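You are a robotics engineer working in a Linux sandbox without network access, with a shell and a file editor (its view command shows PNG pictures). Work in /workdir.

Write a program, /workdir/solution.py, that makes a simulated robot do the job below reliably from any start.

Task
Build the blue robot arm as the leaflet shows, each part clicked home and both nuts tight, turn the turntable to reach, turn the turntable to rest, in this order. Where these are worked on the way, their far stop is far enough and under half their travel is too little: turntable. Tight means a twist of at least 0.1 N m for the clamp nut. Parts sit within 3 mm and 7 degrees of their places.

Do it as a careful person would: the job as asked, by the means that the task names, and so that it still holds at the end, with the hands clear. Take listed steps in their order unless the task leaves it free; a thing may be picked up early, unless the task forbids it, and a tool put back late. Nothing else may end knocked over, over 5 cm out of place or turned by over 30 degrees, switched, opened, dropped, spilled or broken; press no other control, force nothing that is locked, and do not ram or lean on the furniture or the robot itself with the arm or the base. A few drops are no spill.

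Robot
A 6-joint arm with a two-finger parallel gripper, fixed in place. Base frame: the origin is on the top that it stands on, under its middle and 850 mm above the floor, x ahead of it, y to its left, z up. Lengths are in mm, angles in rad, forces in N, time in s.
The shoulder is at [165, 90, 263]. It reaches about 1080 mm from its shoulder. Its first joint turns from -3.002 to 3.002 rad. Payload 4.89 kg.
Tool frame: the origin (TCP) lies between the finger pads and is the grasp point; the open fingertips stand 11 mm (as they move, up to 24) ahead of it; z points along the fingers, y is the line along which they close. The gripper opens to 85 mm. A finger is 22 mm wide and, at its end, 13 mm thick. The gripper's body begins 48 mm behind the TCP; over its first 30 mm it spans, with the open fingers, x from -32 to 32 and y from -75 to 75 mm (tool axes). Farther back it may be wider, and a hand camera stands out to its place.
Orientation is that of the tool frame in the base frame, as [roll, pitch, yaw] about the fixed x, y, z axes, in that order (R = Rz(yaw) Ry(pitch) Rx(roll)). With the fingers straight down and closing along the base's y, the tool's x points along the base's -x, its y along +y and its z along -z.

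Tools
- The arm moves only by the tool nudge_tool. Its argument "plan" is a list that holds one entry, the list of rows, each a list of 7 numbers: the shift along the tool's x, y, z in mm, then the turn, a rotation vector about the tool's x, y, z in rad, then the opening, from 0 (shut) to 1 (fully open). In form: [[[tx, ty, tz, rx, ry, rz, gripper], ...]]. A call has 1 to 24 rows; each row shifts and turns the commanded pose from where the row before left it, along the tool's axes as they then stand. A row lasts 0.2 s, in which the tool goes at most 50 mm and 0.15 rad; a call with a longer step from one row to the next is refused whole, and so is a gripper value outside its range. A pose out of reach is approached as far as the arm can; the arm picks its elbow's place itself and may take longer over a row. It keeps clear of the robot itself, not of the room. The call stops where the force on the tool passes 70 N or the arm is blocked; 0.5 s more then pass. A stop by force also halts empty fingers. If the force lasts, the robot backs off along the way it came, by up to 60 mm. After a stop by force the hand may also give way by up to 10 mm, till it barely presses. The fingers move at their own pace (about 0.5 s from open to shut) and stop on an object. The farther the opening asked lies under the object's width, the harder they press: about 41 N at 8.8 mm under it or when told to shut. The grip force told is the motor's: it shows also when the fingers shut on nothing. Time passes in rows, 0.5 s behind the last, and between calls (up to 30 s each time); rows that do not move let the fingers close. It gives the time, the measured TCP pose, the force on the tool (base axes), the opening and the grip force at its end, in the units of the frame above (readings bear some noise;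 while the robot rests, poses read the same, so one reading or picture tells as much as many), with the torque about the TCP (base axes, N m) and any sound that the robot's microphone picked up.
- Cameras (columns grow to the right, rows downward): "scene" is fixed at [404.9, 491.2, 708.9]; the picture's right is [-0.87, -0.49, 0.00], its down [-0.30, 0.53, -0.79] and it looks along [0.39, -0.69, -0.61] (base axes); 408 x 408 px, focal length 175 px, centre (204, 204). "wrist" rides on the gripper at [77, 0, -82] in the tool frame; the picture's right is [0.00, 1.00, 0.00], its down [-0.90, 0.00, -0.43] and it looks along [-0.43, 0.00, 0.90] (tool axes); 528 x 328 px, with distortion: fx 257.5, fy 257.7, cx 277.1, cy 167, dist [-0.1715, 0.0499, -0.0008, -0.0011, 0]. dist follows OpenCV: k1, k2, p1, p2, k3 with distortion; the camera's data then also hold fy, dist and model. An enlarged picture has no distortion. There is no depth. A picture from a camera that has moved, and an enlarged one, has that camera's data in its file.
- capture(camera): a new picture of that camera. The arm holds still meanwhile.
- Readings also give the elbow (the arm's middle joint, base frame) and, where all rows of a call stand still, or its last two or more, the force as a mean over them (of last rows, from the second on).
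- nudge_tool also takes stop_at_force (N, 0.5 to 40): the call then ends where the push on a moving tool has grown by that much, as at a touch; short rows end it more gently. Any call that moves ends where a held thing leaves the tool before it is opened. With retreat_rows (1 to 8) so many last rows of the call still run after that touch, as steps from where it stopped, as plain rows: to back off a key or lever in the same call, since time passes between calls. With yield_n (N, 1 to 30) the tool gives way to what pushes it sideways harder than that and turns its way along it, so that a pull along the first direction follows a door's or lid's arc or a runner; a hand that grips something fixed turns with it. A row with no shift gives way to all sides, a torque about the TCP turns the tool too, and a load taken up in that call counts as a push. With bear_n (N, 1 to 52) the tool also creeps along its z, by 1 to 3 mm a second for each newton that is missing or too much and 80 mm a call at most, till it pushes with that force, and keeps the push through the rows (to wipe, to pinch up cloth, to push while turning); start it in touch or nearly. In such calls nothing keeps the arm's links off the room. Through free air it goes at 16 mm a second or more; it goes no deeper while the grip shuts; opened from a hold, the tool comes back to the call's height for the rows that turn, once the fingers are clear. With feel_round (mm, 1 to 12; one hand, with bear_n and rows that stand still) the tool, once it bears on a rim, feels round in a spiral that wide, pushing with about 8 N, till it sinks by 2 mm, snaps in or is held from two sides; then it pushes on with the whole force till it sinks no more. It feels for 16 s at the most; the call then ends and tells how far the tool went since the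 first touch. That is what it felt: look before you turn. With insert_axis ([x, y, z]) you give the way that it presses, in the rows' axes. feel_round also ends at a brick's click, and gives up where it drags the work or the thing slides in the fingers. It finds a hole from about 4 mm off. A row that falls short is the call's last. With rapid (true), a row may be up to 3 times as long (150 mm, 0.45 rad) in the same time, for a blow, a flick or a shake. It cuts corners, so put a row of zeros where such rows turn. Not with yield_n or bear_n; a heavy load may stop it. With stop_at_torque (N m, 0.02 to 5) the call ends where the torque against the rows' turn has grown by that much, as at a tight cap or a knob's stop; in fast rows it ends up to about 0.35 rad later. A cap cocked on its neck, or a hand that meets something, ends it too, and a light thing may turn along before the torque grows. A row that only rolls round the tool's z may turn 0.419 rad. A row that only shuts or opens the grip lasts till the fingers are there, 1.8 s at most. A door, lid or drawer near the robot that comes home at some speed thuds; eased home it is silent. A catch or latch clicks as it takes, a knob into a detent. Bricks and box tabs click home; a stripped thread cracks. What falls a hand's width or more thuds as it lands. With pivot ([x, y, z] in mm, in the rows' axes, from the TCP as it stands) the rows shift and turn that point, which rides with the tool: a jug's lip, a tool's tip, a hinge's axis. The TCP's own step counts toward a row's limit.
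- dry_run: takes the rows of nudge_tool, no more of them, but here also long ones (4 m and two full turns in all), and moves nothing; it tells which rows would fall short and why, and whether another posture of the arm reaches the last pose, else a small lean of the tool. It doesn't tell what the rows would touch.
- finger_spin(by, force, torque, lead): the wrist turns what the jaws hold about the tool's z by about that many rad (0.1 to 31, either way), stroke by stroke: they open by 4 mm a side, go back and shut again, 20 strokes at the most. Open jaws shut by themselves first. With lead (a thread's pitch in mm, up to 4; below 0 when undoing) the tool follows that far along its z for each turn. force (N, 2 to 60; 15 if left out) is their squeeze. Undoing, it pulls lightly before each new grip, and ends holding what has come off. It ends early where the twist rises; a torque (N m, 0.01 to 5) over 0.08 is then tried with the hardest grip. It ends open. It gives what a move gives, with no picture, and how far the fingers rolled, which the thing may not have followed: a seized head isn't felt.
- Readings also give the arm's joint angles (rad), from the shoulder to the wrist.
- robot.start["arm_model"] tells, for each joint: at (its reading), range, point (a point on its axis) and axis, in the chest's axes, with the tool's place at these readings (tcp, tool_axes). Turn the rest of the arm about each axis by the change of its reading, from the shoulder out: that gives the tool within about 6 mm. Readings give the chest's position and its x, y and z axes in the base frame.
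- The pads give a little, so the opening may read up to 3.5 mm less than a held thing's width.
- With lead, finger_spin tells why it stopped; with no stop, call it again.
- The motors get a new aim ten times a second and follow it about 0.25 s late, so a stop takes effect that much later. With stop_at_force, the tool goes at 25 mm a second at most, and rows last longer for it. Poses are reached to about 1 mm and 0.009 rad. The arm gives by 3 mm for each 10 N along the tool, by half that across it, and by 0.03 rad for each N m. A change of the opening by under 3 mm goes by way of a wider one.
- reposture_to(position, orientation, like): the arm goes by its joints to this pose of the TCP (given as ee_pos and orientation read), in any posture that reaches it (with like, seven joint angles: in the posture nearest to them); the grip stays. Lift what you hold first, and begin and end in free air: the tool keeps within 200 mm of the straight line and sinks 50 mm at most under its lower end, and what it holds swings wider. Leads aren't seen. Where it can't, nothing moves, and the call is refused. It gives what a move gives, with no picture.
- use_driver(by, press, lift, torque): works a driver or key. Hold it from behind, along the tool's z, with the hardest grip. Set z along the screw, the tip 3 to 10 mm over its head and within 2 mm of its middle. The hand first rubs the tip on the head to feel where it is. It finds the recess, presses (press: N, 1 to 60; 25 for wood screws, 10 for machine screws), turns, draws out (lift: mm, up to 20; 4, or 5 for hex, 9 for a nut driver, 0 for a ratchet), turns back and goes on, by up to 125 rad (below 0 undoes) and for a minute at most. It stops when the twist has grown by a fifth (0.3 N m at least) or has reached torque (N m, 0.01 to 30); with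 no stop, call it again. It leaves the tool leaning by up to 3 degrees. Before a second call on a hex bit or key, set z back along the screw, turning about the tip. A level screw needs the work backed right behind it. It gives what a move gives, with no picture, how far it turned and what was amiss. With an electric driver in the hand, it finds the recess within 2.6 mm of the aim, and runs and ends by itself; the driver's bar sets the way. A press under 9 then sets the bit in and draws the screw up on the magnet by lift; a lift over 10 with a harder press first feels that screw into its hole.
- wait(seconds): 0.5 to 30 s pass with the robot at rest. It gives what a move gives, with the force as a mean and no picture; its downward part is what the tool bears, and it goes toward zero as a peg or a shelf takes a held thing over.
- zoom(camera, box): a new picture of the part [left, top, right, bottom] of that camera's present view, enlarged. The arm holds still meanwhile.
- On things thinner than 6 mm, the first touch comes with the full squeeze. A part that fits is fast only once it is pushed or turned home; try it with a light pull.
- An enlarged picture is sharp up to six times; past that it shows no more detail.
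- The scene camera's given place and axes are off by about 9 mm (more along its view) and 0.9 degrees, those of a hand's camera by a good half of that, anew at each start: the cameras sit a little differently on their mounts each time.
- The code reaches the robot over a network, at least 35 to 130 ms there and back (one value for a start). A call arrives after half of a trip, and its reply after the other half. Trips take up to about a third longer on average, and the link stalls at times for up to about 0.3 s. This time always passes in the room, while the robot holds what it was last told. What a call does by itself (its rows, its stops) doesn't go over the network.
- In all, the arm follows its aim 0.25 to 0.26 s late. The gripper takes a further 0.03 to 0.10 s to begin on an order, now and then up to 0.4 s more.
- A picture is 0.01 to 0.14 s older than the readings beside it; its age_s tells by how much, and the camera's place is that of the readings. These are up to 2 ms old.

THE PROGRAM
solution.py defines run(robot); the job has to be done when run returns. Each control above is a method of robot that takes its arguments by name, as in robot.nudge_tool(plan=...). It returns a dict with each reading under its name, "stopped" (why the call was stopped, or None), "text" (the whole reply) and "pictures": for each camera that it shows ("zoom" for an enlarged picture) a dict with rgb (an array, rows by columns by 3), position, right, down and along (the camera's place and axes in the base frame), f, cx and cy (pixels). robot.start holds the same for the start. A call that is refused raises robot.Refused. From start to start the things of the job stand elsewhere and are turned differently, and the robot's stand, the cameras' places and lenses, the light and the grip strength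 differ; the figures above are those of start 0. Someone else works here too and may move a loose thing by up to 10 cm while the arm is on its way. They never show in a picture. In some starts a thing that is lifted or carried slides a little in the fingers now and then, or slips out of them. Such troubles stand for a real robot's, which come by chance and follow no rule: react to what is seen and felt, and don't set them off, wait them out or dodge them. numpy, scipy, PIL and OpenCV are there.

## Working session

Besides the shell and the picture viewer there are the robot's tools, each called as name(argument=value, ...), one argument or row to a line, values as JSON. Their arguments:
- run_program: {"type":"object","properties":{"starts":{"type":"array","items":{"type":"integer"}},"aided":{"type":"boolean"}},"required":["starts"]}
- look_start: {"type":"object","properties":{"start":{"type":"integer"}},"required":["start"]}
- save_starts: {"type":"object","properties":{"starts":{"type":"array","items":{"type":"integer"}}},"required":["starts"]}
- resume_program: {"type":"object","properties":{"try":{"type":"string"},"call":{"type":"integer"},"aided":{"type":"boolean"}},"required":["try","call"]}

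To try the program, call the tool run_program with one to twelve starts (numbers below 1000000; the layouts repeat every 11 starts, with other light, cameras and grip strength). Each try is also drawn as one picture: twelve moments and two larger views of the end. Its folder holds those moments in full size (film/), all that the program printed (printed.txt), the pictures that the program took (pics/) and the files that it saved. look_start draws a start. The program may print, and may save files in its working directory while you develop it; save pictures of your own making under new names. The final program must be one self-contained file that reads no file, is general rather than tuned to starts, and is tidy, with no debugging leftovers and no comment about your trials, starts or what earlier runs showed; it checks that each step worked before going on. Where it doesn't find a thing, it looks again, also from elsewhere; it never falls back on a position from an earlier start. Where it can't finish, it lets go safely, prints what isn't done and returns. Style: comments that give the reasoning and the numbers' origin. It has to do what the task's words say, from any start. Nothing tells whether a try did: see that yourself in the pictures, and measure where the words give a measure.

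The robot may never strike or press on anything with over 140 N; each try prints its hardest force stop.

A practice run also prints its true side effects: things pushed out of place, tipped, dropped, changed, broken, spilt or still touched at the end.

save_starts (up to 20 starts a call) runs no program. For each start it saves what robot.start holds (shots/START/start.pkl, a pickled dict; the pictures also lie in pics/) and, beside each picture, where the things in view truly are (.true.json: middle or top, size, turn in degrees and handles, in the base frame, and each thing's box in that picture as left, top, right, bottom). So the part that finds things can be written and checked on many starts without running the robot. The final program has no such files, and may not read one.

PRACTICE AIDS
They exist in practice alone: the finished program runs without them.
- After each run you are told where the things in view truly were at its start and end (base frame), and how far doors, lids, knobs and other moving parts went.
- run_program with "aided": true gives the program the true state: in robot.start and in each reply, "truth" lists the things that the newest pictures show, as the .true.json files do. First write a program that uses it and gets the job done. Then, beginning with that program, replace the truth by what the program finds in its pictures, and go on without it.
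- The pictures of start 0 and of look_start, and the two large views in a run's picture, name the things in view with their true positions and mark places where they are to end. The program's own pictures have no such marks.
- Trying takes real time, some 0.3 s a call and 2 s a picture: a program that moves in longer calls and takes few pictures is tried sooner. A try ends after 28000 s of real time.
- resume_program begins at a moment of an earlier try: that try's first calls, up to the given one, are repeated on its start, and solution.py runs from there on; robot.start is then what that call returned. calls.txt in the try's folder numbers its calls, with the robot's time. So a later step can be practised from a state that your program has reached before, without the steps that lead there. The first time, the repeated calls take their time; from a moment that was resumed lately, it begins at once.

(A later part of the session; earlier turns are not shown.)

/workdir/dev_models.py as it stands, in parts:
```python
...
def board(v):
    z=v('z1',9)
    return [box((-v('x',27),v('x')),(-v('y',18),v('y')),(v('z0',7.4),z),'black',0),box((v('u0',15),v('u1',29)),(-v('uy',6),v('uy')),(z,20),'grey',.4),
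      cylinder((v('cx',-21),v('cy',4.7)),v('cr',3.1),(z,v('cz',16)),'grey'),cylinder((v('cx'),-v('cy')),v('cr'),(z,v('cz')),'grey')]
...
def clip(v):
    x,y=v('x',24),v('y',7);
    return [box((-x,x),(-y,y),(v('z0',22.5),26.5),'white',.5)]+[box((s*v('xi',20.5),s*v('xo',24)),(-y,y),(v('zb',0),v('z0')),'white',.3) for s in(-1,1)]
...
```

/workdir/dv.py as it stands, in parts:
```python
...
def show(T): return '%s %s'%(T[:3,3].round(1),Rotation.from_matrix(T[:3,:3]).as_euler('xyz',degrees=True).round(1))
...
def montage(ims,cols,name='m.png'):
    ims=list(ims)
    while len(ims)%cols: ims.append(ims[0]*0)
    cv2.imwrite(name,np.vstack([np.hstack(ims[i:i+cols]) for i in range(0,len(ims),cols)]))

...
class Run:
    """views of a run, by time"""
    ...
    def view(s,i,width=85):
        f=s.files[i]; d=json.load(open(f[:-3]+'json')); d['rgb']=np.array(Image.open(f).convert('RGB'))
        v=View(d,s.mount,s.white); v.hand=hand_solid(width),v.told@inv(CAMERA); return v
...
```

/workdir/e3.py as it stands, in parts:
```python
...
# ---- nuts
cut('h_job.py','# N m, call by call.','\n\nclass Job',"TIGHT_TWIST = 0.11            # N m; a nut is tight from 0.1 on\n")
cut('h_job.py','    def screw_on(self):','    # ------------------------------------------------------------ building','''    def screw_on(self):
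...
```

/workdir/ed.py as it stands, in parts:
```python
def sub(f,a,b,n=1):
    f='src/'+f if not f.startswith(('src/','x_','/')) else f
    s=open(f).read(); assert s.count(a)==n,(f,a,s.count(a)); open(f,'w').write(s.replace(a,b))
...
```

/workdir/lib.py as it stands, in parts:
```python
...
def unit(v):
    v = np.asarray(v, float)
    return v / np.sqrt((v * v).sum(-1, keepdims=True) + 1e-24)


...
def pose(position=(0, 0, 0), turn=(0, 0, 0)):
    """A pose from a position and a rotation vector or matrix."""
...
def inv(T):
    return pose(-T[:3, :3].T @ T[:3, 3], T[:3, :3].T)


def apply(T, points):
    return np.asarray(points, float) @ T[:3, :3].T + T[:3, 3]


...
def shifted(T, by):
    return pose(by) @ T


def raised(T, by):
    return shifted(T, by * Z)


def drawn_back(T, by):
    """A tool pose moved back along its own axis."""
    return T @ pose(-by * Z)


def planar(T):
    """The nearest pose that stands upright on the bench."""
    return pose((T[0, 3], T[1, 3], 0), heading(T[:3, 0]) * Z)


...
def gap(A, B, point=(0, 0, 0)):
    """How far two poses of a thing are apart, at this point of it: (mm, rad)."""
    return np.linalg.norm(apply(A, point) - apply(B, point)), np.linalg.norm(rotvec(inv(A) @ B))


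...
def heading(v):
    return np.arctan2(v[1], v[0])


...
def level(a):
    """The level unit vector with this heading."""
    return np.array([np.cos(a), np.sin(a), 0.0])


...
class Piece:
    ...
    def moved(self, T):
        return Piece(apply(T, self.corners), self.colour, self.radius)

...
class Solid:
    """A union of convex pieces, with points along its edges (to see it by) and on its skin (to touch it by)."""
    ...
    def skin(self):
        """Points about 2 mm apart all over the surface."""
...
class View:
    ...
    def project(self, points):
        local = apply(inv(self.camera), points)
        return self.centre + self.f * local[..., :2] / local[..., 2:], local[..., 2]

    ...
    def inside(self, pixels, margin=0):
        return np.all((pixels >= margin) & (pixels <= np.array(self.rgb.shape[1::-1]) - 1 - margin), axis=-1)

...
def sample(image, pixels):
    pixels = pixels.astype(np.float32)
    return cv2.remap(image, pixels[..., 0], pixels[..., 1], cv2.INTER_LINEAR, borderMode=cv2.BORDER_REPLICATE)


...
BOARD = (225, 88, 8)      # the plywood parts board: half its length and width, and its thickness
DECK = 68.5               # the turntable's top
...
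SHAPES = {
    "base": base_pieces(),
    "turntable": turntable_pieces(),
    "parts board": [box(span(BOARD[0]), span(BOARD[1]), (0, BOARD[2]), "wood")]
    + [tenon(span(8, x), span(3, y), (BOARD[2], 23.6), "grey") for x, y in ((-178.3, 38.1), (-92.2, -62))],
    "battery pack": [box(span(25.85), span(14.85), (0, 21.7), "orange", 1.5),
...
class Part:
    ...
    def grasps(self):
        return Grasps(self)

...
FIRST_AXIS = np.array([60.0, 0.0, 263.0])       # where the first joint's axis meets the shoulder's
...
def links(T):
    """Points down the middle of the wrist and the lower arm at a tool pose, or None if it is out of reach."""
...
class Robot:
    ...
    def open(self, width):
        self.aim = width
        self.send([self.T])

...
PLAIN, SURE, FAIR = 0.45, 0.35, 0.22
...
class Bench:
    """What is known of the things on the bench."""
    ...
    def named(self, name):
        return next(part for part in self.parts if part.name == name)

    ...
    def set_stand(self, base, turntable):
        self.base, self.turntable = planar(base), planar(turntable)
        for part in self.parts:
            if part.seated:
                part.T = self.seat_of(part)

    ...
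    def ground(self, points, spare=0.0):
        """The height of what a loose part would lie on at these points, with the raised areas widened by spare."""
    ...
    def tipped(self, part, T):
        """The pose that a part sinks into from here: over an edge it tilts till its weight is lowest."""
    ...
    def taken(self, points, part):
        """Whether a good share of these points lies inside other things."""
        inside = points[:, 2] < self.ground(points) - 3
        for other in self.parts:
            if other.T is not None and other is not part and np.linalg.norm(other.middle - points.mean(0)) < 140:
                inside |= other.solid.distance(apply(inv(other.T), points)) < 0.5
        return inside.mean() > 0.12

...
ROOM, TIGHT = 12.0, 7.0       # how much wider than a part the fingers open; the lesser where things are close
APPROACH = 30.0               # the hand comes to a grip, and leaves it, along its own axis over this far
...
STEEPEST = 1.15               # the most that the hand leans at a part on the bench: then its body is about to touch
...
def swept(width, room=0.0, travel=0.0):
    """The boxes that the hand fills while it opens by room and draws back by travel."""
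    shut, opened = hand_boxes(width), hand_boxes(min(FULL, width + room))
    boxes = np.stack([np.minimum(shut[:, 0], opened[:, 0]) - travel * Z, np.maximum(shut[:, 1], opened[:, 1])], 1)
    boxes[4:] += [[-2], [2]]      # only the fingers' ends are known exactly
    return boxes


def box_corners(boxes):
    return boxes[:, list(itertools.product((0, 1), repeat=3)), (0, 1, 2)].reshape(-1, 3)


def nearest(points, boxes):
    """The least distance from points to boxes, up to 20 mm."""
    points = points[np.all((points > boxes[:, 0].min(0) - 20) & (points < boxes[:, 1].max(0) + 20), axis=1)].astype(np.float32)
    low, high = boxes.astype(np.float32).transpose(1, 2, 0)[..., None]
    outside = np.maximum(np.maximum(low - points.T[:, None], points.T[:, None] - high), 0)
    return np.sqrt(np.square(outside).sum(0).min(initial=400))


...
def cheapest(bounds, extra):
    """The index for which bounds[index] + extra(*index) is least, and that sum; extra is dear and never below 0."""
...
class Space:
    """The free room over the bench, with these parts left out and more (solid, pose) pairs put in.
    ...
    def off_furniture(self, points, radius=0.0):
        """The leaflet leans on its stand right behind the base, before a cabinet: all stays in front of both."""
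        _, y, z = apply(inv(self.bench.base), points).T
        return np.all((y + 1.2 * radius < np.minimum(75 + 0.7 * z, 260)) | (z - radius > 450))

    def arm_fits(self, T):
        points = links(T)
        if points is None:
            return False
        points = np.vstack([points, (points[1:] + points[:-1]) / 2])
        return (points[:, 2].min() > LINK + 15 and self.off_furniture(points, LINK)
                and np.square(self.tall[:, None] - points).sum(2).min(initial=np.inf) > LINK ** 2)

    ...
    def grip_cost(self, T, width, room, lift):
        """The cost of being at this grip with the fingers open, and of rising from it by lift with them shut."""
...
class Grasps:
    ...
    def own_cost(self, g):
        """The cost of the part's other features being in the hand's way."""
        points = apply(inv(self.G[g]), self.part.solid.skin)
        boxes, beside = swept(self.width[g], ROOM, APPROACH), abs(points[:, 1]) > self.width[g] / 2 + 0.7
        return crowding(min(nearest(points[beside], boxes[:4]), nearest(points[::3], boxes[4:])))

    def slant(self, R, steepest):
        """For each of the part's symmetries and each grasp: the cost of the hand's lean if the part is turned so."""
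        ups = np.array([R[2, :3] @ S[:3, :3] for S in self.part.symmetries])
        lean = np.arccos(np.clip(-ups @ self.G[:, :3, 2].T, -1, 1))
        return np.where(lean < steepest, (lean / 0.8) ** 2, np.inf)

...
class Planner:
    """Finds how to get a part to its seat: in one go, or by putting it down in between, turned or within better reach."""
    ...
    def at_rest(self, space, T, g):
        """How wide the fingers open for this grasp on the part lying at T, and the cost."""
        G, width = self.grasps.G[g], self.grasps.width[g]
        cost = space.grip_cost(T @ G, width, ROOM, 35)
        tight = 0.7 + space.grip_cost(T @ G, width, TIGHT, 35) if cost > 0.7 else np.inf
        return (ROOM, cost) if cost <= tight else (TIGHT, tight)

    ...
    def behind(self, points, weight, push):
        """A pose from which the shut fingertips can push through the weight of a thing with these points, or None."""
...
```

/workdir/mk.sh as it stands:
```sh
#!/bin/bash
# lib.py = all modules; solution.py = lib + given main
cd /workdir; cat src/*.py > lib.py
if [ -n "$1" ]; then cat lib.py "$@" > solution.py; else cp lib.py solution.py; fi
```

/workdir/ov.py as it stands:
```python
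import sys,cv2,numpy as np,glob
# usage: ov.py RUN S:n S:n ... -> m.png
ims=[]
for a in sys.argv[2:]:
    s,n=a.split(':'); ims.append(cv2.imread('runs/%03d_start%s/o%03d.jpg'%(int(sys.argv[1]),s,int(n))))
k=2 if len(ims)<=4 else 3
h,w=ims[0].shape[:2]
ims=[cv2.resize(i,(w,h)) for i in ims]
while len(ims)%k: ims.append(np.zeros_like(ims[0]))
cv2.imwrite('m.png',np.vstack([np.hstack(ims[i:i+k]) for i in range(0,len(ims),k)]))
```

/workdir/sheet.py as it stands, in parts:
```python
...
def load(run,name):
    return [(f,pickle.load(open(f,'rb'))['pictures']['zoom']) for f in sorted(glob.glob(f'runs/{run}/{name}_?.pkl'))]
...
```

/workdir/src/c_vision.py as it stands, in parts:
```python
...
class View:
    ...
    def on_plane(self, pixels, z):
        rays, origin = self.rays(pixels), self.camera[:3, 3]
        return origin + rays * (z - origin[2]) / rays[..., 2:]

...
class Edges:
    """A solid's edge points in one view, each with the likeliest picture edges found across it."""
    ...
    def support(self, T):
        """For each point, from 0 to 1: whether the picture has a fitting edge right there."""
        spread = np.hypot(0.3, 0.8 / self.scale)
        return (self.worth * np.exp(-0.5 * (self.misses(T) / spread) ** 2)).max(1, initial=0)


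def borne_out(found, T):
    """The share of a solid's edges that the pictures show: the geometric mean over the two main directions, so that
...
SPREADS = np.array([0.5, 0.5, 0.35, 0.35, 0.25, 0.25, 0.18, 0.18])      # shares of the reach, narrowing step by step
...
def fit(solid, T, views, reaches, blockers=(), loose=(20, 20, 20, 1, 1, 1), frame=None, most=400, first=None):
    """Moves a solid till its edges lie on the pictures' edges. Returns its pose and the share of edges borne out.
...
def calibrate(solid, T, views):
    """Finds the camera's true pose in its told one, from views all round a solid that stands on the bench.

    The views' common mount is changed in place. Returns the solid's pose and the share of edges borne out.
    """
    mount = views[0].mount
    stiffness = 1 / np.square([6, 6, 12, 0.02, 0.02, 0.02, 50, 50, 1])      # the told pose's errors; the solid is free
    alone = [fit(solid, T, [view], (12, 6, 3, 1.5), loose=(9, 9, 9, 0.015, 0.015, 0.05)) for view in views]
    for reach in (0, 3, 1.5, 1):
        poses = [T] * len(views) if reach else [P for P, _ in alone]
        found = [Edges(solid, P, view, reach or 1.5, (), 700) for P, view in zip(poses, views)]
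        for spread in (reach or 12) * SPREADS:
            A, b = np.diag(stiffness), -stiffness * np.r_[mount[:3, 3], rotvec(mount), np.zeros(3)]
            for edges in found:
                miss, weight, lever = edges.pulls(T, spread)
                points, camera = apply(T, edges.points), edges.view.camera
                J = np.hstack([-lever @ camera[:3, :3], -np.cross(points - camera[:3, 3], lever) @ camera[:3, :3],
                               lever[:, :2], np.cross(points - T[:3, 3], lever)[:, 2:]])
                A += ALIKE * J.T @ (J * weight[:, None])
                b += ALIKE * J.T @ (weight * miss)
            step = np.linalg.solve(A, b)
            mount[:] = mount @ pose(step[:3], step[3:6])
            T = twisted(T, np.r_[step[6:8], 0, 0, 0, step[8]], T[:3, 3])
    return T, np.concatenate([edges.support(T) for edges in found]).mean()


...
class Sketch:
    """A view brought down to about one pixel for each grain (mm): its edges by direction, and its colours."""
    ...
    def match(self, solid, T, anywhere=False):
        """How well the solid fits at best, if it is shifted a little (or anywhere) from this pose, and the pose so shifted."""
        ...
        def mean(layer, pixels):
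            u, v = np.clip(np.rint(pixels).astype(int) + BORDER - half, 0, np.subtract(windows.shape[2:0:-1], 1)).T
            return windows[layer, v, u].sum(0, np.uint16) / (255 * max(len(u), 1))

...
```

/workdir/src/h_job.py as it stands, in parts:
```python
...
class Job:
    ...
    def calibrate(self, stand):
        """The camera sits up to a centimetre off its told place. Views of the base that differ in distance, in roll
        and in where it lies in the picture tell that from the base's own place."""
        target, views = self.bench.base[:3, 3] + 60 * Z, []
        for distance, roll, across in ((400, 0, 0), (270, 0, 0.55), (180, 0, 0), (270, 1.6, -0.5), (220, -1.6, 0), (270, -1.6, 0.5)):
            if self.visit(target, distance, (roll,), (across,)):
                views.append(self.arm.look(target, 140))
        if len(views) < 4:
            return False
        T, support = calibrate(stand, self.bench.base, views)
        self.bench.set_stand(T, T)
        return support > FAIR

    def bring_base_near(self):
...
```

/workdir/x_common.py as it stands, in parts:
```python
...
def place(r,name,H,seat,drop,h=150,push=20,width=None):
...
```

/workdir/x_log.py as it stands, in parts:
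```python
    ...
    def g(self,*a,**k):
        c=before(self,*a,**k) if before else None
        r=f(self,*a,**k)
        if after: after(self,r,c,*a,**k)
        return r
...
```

View /workdir/m.png

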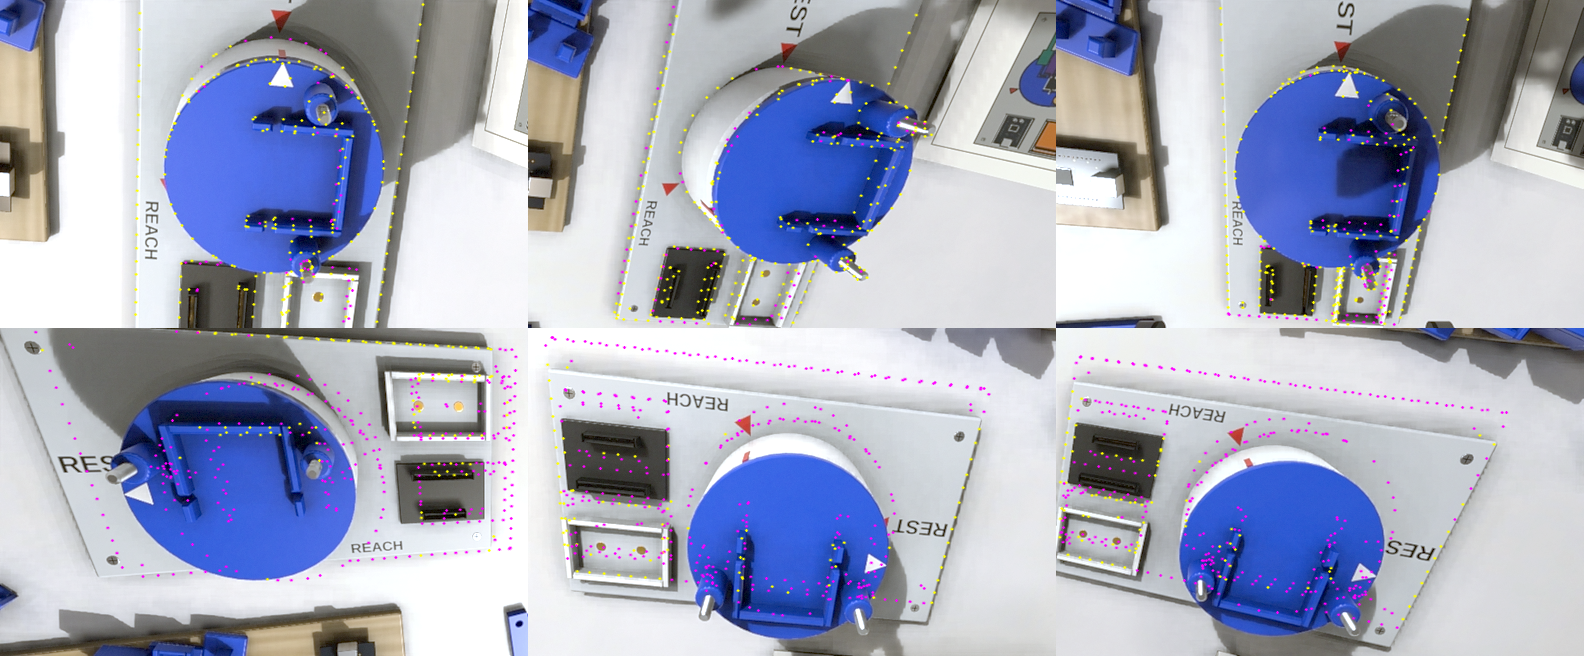

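```bash
cd /workdir && grep -n "== upper arm" -A7 runs/025_start25/log.txt | head -24 | cut -c1-220; grep -n "out of reach" runs/025_start29/log.txt | head -4 | cut -c1-200; tail -12 runs/025_start29/log.txt | cut -c1-200 | head -4; python3 - <<'E'
exec(open('dv.py').read())
# top-down mosaic of the bench in the base frame from survey views
def mosaic(r,t0,t1,x=(-760,420),y=(-520,160),k=1.0):
    xs=np.arange(*x,1/k*1.5); ys=np.arange(y[1],y[0],-1/k*1.5); g=apply(r.base,np.stack([*np.meshgrid(xs,ys),np.zeros((len(ys),len(xs)))],-1))
    out=np.zeros(g.shape,np.float32); best=np.full(g.shape[:2],1e9)
    for i,c in enumerate(r.calls):
        if t0<c[1]<t1:
            v=r.view(i); px,d=v.project(g); ok=v.inside(px,2)&(d>0)&(px[...,1]<250); sc=np.linalg.norm(px-v.centre_pixel,axis=-1)+d
            ok&=sc<best; out[ok]=sample(v.rgb,px)[ok]; best[ok]=sc[ok]
    im=(255*np.clip(out[...,::-1]*.85,0,1)**.6).astype(np.uint8).copy()
    for yy in range(-500,101,100): cv2.putText(im,str(yy),(0,int((y[1]-yy)/1.5)),0,.4,(0,0,255)); cv2.line(im,(30,int((y[1]-yy)/1.5)),(45,int((y[1]-yy)/1.5)),(0,0,255))
    for xx in range(-700,401,100): cv2.putText(im,'|'+str(xx),(int((xx-x[0])/1.5),12),0,.4,(0,0,255))
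    return im
a=Run(25,29); b=Run(25,25)
montage([mosaic(a,0,2000),mosaic(b,0,2000)],2)
E
```

```text
112: 946 == upper arm  rt 1351 cpu 194
113- 954   examine 0.53 [ 364.4 -272.7   11.8][89.8 -0.2 -2.2] moved 0.4 0.00 ['o39', 'o40']
114- 954   take w39.8+7 tip[-12.  21. 101.] dir[ 0.  -0.5 -0.9] lean 60 roll 0.1 cost 8.7 seat 
115- 975   holds w40.0 21N [ 0.5  0.  -0.4][ 0.  -0.2  0. ]
116- 977      nudge_ {} h=89.0 F [ 0.3 -0.4 -0.1] w0.0 ['heard: thud', 'stopped in row 3: the held thing left the tool']
117- 977   SETBACK it slipped out of the fingers
118: 977 == upper arm  rt 1388 cpu 201
119- 985   examine 0.01 [ 361.3 -337.3   13.1][88.7  0.2 -3.8] moved 1.7 0.03 ['o41', 'o42']
120- 985   search 2 {'upper arm': 0.0}
121-1001   search 2 {'upper arm': 0.0}
122-1041   search 9 {'upper arm': 0.0, 'blue claw': 0.38}
123-1144   search 23 {'upper arm': 0.0}
124-1247   search 23 {'upper arm': 0.0}
125-1247 GIVING UP Traceback (most recent call last):
16: 284      nudge_ {} [184.8 207.5 303.1] F [-0.3 -0.2  1.1] w85.4 ["out of reach, approached as far as the arm can: row 21 (row 21: the arm would meet the robot's body; short by "]
17: 284   SETBACK the arm stopped on its way: out of reach
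20: 393      nudge_ {} [184.4 207.2 304.3] F [-0.1  0.8 -0.5] w85.4 ["out of reach, approached as far as the arm can: row 21 (row 21: the arm would meet the robot's body; short by "]
21: 393   SETBACK the arm stopped on its way: out of reach
  File "solution.py", line 2195, in build
    self.handle(part, straight)
    ~~~~~~~~~~~^^^^^^^^^^^^^^^^
  File "solution.py", line 2282, in g
```

View /workdir/m.png

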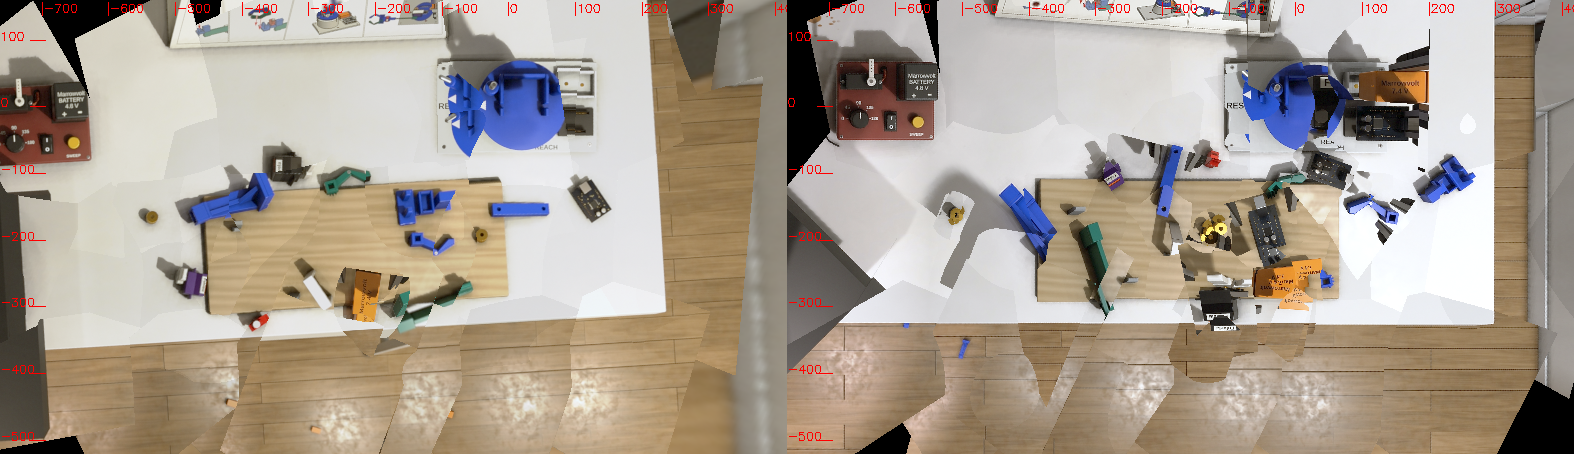

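```bash
cd /workdir && cat > e5.py <<'E'
from ed import *
sub('c_vision.py','''    The views' common mount is changed in place. Returns the solid's pose and the share of edges borne out.
    """
    mount = views[0].mount
''','''    The views' common mount is changed in place. Returns the solid's pose and each view's share of edges borne out.
    """
    def alone(view):
        """The solid's pose as this view has it: views rolled against each other may disagree by 4 cm."""
        guesses = T, Sketch(view, 3).match(solid, T)[1]
        return max((fit(solid, P, [view], (12, 6, 3, 1.5), loose=(12, 12, 12, 0.02, 0.02, 0.05)) for P in guesses), key=lambda entry: entry[1])[0]

    mount = views[0].mount
''')
sub('c_vision.py','''    alone = [fit(solid, T, [view], (12, 6, 3, 1.5), loose=(9, 9, 9, 0.015, 0.015, 0.05)) for view in views]
    for reach in (0, 3, 1.5, 1):
        poses = [T] * len(views) if reach else [P for P, _ in alone]
        found = [Edges(solid, P, view, reach or 1.5, (), 700) for P, view in zip(poses, views)]
        for spread in (reach or 12) * SPREADS:
''','''    for reach in (40, 6, 3, 1.5, 1):
        found = [Edges(solid, T, view, reach, (), 700) if reach < 40 else Edges(solid, alone(view), view, 1.5, (), 700) for view in views]
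        for spread in reach * SPREADS:
''')
sub('c_vision.py',"    return T, np.concatenate([edges.support(T) for edges in found]).mean()","    return T, [borne_out([edges], T) for edges in found]")
sub('h_job.py','''        T, support = calibrate(stand, self.bench.base, views)
        self.bench.set_stand(T, T)
        return support > FAIR
''','''        T, supports = calibrate(stand, self.bench.base, views)
        if sorted(supports)[1] < 0.8 * SURE:      # glare may spoil one view
            self.arm.mount[:] = np.eye(4)
            return False
        self.bench.set_stand(T, T)
        return True
''')
E
python3 e5.py && ./mk.sh && cat > t19.py <<'E'
exec(open('dv.py').read())
rng=np.random.default_rng(int(sys.argv[1])); stand=Solid(SHAPES["base"]+SHAPES["turntable"])
for s in map(int,sys.argv[2:]):
    r=Run(25,s); t=float([x for x in r.log if 'calibrated' in x][0].split()[0]); n=len([c for c in r.calls if c[1]<t+.6])
    M=r.mount.copy(); B=r.base
    if s==27: M=pose((4.8,-8.85,-6.8),np.array([-4.02,17.37,-4.72])/1000); B=pose((869.4,205.4,0))
    r.mount=np.eye(4); views=[r.view(i) for i in range(n-6,n)]; firsts=[r.view(i) for i in range(1,n-6)]; true=[v.told@M for v in views+firsts]
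    for k in range(5):
        E=pose(unit(rng.normal(size=3))*rng.uniform(10,20),unit(rng.normal(size=3))*rng.uniform(.015,.035)) if k else M
        for v,C in zip(views+firsts,true): v.told=C@inv(E)
        r.mount[:]=np.eye(4); t0=time.time()
        # as find_base: the base where the first close view puts it
        v=max(firsts,key=lambda v:-np.linalg.norm((v.told@E)[:3,2]-unit(B[:3,3]+DECK*Z-(v.told@E)[:3,3]))) ; C=v.told@E
        px=v.centre+v.f*apply(inv(C),B[:3,3]+DECK*Z)[:2]/apply(inv(C),B[:3,3]+DECK*Z)[2]
        T0=planar(pose(v.on_plane(px,DECK),B[:3,:3]))
        T,sup=calibrate(stand,T0,views)
        err=np.linalg.norm(apply(r.mount,(0,30,130))-apply(E,(0,30,130)))
        print(s,'off %.0f'%gap(T0,B)[0],'-> base %.1f mount %.1f'%(gap(T,B)[0],err),np.round(sup,2),'%.0fs'%(time.time()-t0),'BAD' if err>1 else '',flush=True)
E
export OMP_NUM_THREADS=1 OPENBLAS_NUM_THREADS=1; (python3 t19.py 1 24 25 26 27 > o1.txt 2>&1 &) ; python3 t19.py 2 28 29 30 31 > o2.txt 2>&1; sleep 15; cat o1.txt o2.txt
```

```text
24 off 13 -> base 0.0 mount 0.0 [0.58 0.58 0.58 0.6  0.61 0.64] 2s 
24 off 13 -> base 0.0 mount 0.0 [0.58 0.58 0.58 0.6  0.61 0.64] 1s 
24 off 26 -> base 0.0 mount 0.1 [0.58 0.58 0.58 0.59 0.61 0.64] 1s 
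24 off 7 -> base 0.0 mount 0.0 [0.58 0.58 0.58 0.6  0.61 0.64] 2s 
24 off 6 -> base 0.0 mount 0.0 [0.58 0.58 0.58 0.59 0.61 0.64] 2s 
25 off 5 -> base 0.0 mount 0.0 [0.6  0.6  0.54 0.59 0.67 0.66] 2s 
25 off 32 -> base 0.0 mount 0.0 [0.6  0.6  0.54 0.59 0.67 0.65] 2s 
25 off 5 -> base 0.0 mount 0.0 [0.6  0.6  0.54 0.59 0.67 0.65] 2s 
25 off 18 -> base 0.0 mount 0.0 [0.6  0.6  0.54 0.59 0.67 0.65] 2s 
25 off 16 -> base 0.0 mount 0.0 [0.6  0.6  0.54 0.59 0.67 0.65] 2s 
26 off 4 -> base 0.0 mount 0.1 [0.56 0.56 0.55 0.58 0.61 0.64] 2s 
26 off 14 -> base 0.0 mount 0.1 [0.56 0.56 0.55 0.58 0.61 0.64] 1s 
26 off 33 -> base 0.0 mount 0.1 [0.56 0.56 0.54 0.58 0.61 0.64] 1s 
26 off 24 -> base 0.0 mount 0.1 [0.56 0.56 0.54 0.58 0.61 0.64] 2s 
26 off 18 -> base 0.0 mount 0.1 [0.56 0.56 0.54 0.58 0.61 0.64] 2s 
27 off 19 -> base 0.0 mount 0.0 [0.6  0.54 0.59 0.58 0.57 0.61] 2s 
27 off 23 -> base 0.0 mount 0.0 [0.6  0.55 0.59 0.58 0.57 0.61] 2s 
27 off 20 -> base 0.1 mount 0.0 [0.6  0.55 0.59 0.58 0.57 0.61] 2s 
27 off 21 -> base 0.0 mount 0.0 [0.6  0.55 0.59 0.57 0.57 0.61] 2s 
27 off 26 -> base 0.0 mount 0.0 [0.6  0.55 0.59 0.58 0.57 0.61] 2s 
28 off 6 -> base 0.0 mount 0.1 [0.58 0.54 0.53 0.55 0.62 0.65] 2s 
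28 off 24 -> base 0.0 mount 0.1 [0.58 0.53 0.53 0.55 0.62 0.65] 1s 
28 off 16 -> base 0.0 mount 0.1 [0.58 0.53 0.53 0.55 0.62 0.65] 1s 
28 off 31 -> base 0.0 mount 0.1 [0.58 0.53 0.53 0.55 0.62 0.65] 2s 
28 off 37 -> base 0.0 mount 0.1 [0.58 0.53 0.53 0.56 0.62 0.65] 2s 
29 off 6 -> base 0.0 mount 0.1 [0.57 0.51 0.53 0.52 0.6  0.6 ] 2s 
29 off 20 -> base 0.0 mount 0.0 [0.57 0.51 0.53 0.51 0.6  0.6 ] 2s 
29 off 27 -> base 0.0 mount 0.0 [0.57 0.51 0.53 0.51 0.6  0.6 ] 2s 
29 off 12 -> base 0.0 mount 0.0 [0.57 0.51 0.53 0.52 0.6  0.6 ] 2s 
29 off 12 -> base 0.0 mount 0.0 [0.57 0.51 0.53 0.51 0.6  0.6 ] 2s 
30 off 1 -> base 0.0 mount 0.0 [0.58 0.57 0.58 0.55 0.62 0.61] 2s 
30 off 23 -> base 0.0 mount 0.0 [0.58 0.57 0.58 0.55 0.62 0.61] 1s 
30 off 16 -> base 0.0 mount 0.0 [0.58 0.57 0.58 0.55 0.62 0.61] 1s 
30 off 10 -> base 0.0 mount 0.0 [0.58 0.57 0.58 0.55 0.62 0.61] 2s 
30 off 20 -> base 0.0 mount 0.0 [0.58 0.57 0.58 0.55 0.62 0.61] 2s 
31 off 4 -> base 0.1 mount 0.1 [0.59 0.55 0.55 0.55 0.62 0.62] 2s 
31 off 17 -> base 0.1 mount 0.0 [0.58 0.55 0.55 0.55 0.62 0.62] 2s 
31 off 17 -> base 0.1 mount 0.1 [0.58 0.55 0.55 0.55 0.62 0.62] 2s 
31 off 5 -> base 0.1 mount 0.1 [0.59 0.55 0.55 0.56 0.62 0.62] 2s 
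31 off 35 -> base 0.1 mount 0.1 [0.58 0.55 0.55 0.55 0.62 0.62] 2s 
```

```bash
cd /workdir && cat >> dv.py <<'E'
def load_state(f):
    d=pickle.load(open(f,'rb')); b=Bench(); b.base,b.turntable,b.board=d['base'],d['turntable'],d['board']
    for p,(T,s) in zip(b.parts,d['parts']): p.T,p.seated=T,s
    return b,d
def why(b,p,twist=0):
    pl=Planner(b,p); gr=p.grasps; cnt=collections.Counter(); sp=pl.here
    bounds=gr.slant(p.T,STEEPEST)+gr.hold
    for s,g in zip(*np.nonzero(np.isfinite(bounds))):
        if gr.own_cost(g)==np.inf: continue
        T=p.T@p.symmetries[s]@gr.G[g]; w=gr.width[g]; bx=swept(w,TIGHT,APPROACH); c=apply(T,box_corners(bx))
        if links(T) is None or links(drawn_back(T,APPROACH)) is None or links(raised(T,35)) is None: k='reach'
        elif (c[:,2]-b.ground(c,2)).min()<=1.2: k='ground'
        elif not sp.off_furniture(c): k='furn hand'
        elif nearest(apply(inv(T),sp.points),bx[:4])<1.5: k='fingers'
        elif nearest(apply(inv(T),sp.points),bx)<1.5: k='body'
        elif not sp.arm_fits(T): k='arm'
        elif sp.grip_cost(T,w,TIGHT,35)==np.inf: k='lift'
        else: k='ok'
        cnt[w,k]+=1
    print(dict(cnt))
E
cat > t20.py <<'E'
exec(open('dv.py').read())
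for st,name in ((28,'right clamp nut'),(30,'blue claw finger')):
    b,d=load_state(sorted(glob.glob('runs/025_start%d/state*.pkl'%st))[-1]); p=b.named(name)
    print(show(inv(b.base)@p.T),apply(inv(b.base),p.middle),np.hypot(*(p.middle-FIRST_AXIS)[:2])); why(b,p)
E
python3 t20.py; ls runs/025_start28/o*.jpg | tail -1;  ls runs/025_start30/o*.jpg | tail -1; python3 ov.py 25 28:50 28:51 30:90 30:91
```

```text
[ 61.2 -55.4  18.6] [-180.   -89.3   52.2] [ 65.07 -50.37  18.47] 915.9454917442584
{(np.float64(16.7), 'reach'): 2052, (np.float64(16.7), 'ground'): 612}
[-90.   24.   10.3] [  -0.7    0.2 -103.9] [-80.13  47.32  16.27] 770.493128590193
{(np.float64(9.2), 'reach'): 14, (np.float64(9.2), 'ground'): 32, (np.float64(9.2), 'body'): 2, (np.float64(65.9), 'reach'): 120, (np.float64(65.9), 'ground'): 82, (np.float64(65.9), 'furn hand'): 62, (np.float64(15.8), 'ground'): 26}
runs/025_start28/o072.jpg
runs/025_start30/o122.jpg
```

View /workdir/m.png

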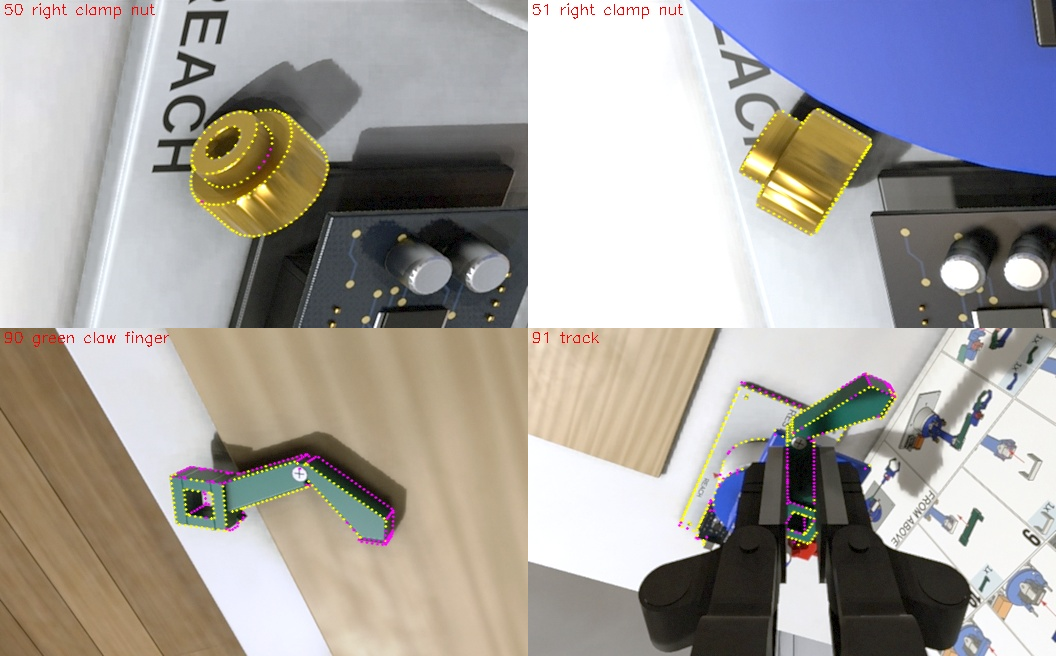

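```bash
cd /workdir && cat > t21.py <<'E'
exec(open('dv.py').read())
for st,name in ((28,'right clamp nut'),(30,'blue claw finger')):
    b,d=load_state(sorted(glob.glob('runs/025_start%d/state*.pkl'%st))[-1]); part=p=b.named(name); bench=b; grasps=p.grasps
    self=Planner(b,p)
    points, weight = apply(part.T, part.solid.skin[::2]), apply(part.T, part.weight_at)
    def astray(point): return (abs(apply(inv(bench.board), point)[:2]) - BOARD[:2]).max()
    for far in (30,60,100):
        row=[]
        for k in range(16):
            push = far * level(heading(bench.board[:3, 0]) + k * np.pi / 8)
            if astray(weight + push) > max(80, astray(weight)): row.append('astr'); continue
            if any(np.any(bench.ground(moved) > moved[:, 2] + 2) or bench.taken(moved, part) for moved in points + np.linspace(push / 6, push, 6)[:, None]): row.append('blck'); continue
            T=self.behind(points,weight,push)
            if T is None: row.append('hand'); continue
            end = bench.tipped(part, shifted(part.T, push)); space = Space(bench, [part], weight + push)
            _, cost = cheapest(grasps.slant(end, 0.9) + grasps.hold, lambda s, g: grasps.own_cost(g) if grasps.own_cost(g) == np.inf else self.at_rest(space, end @ part.symmetries[s], g)[1])
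            row.append('%4.1f'%cost)
        print(far,*row,flush=True)
E
timeout 550 python3 t21.py
```

```text
30  inf blck blck astr astr astr blck blck hand hand hand hand hand hand hand hand
60 astr astr astr astr astr astr astr blck blck hand hand hand hand hand hand astr
100 astr astr astr astr astr astr astr astr blck hand hand hand hand hand astr astr
30 hand astr astr astr astr astr astr astr hand hand hand hand hand hand hand hand
60 blck astr astr astr astr astr astr astr astr hand hand hand hand blck blck blck
100 blck astr astr astr astr astr astr astr astr hand hand hand hand blck blck blck
```

```bash
cd /workdir && ls && wc -l src/*.py && cat mk.sh
```

```text
all.png
all4.sh
an1.py
an2.py
body.pkl
cal.pkl
calib0.py
det0.png
det1.png
det10.png
det2.png
det3.png
det4.png
det5.png
det6.png
det7.png
det8.png
det9.png
dev_fit.py
dev_fit1.py
dev_fit2.py
dev_models.py
dev_ortho.py
dv.py
e1.py
e2.py
e3.py
e4.py
e5.py
ed.py
err0.pkl
err5.pkl
errs.py
fit1.pkl
fit2.pkl
lib.py
m.png
m1.png
m2.png
m3.png
mc
mk.sh
mont.py
o1.txt
o2.txt
ov.py
ov_bar.png
ov_base.png
ov_battery.png
ov_board.png
ov_clawservo.png
ov_clip.png
ov_elbow.png
ov_finger.png
ov_forearm.png
ov_nut.png
ov_plate.png
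ov_shoulder.png
ov_table.png
ov_upper.png
pick.py
pics
pr.sh
pre.py
runs
scene0.pkl
scene1.pkl
scene10.pkl
scene2.pkl
scene3.pkl
scene4.pkl
scene5.pkl
scene6.pkl
scene7.pkl
scene8.pkl
scene9.pkl
sh2.py
sheet.py
shots
show_all.py
solution.py
src
src_018
src_021
start0
t1.py
t10.py
t11.py
t12.py
t13.py
t14.py
t15.py
t16.py
t17.py
t18.py
t19.py
t2.py
t20.py
t21.py
t3.py
t4.py
t5.py
t6.py
t7.py
t8.py
t9.py
x1.py
x2.py
x3.py
x_common.py
x_drop.py
x_log.py
x_nut.py
xc.py
xc2.py
   102 src/a_head.py
   120 src/b_solid.py
   358 src/c_vision.py
   219 src/d_kit.py
   187 src/e_arm.py
   258 src/f_bench.py
   445 src/g_plan.py
   586 src/h_job.py
  2275 total
#!/bin/bash
# lib.py = all modules; solution.py = lib + given main
cd /workdir; cat src/*.py > lib.py
if [ -n "$1" ]; then cat lib.py "$@" > solution.py; else cp lib.py solution.py; fi
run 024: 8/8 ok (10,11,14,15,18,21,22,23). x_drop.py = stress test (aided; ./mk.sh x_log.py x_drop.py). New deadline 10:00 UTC
```

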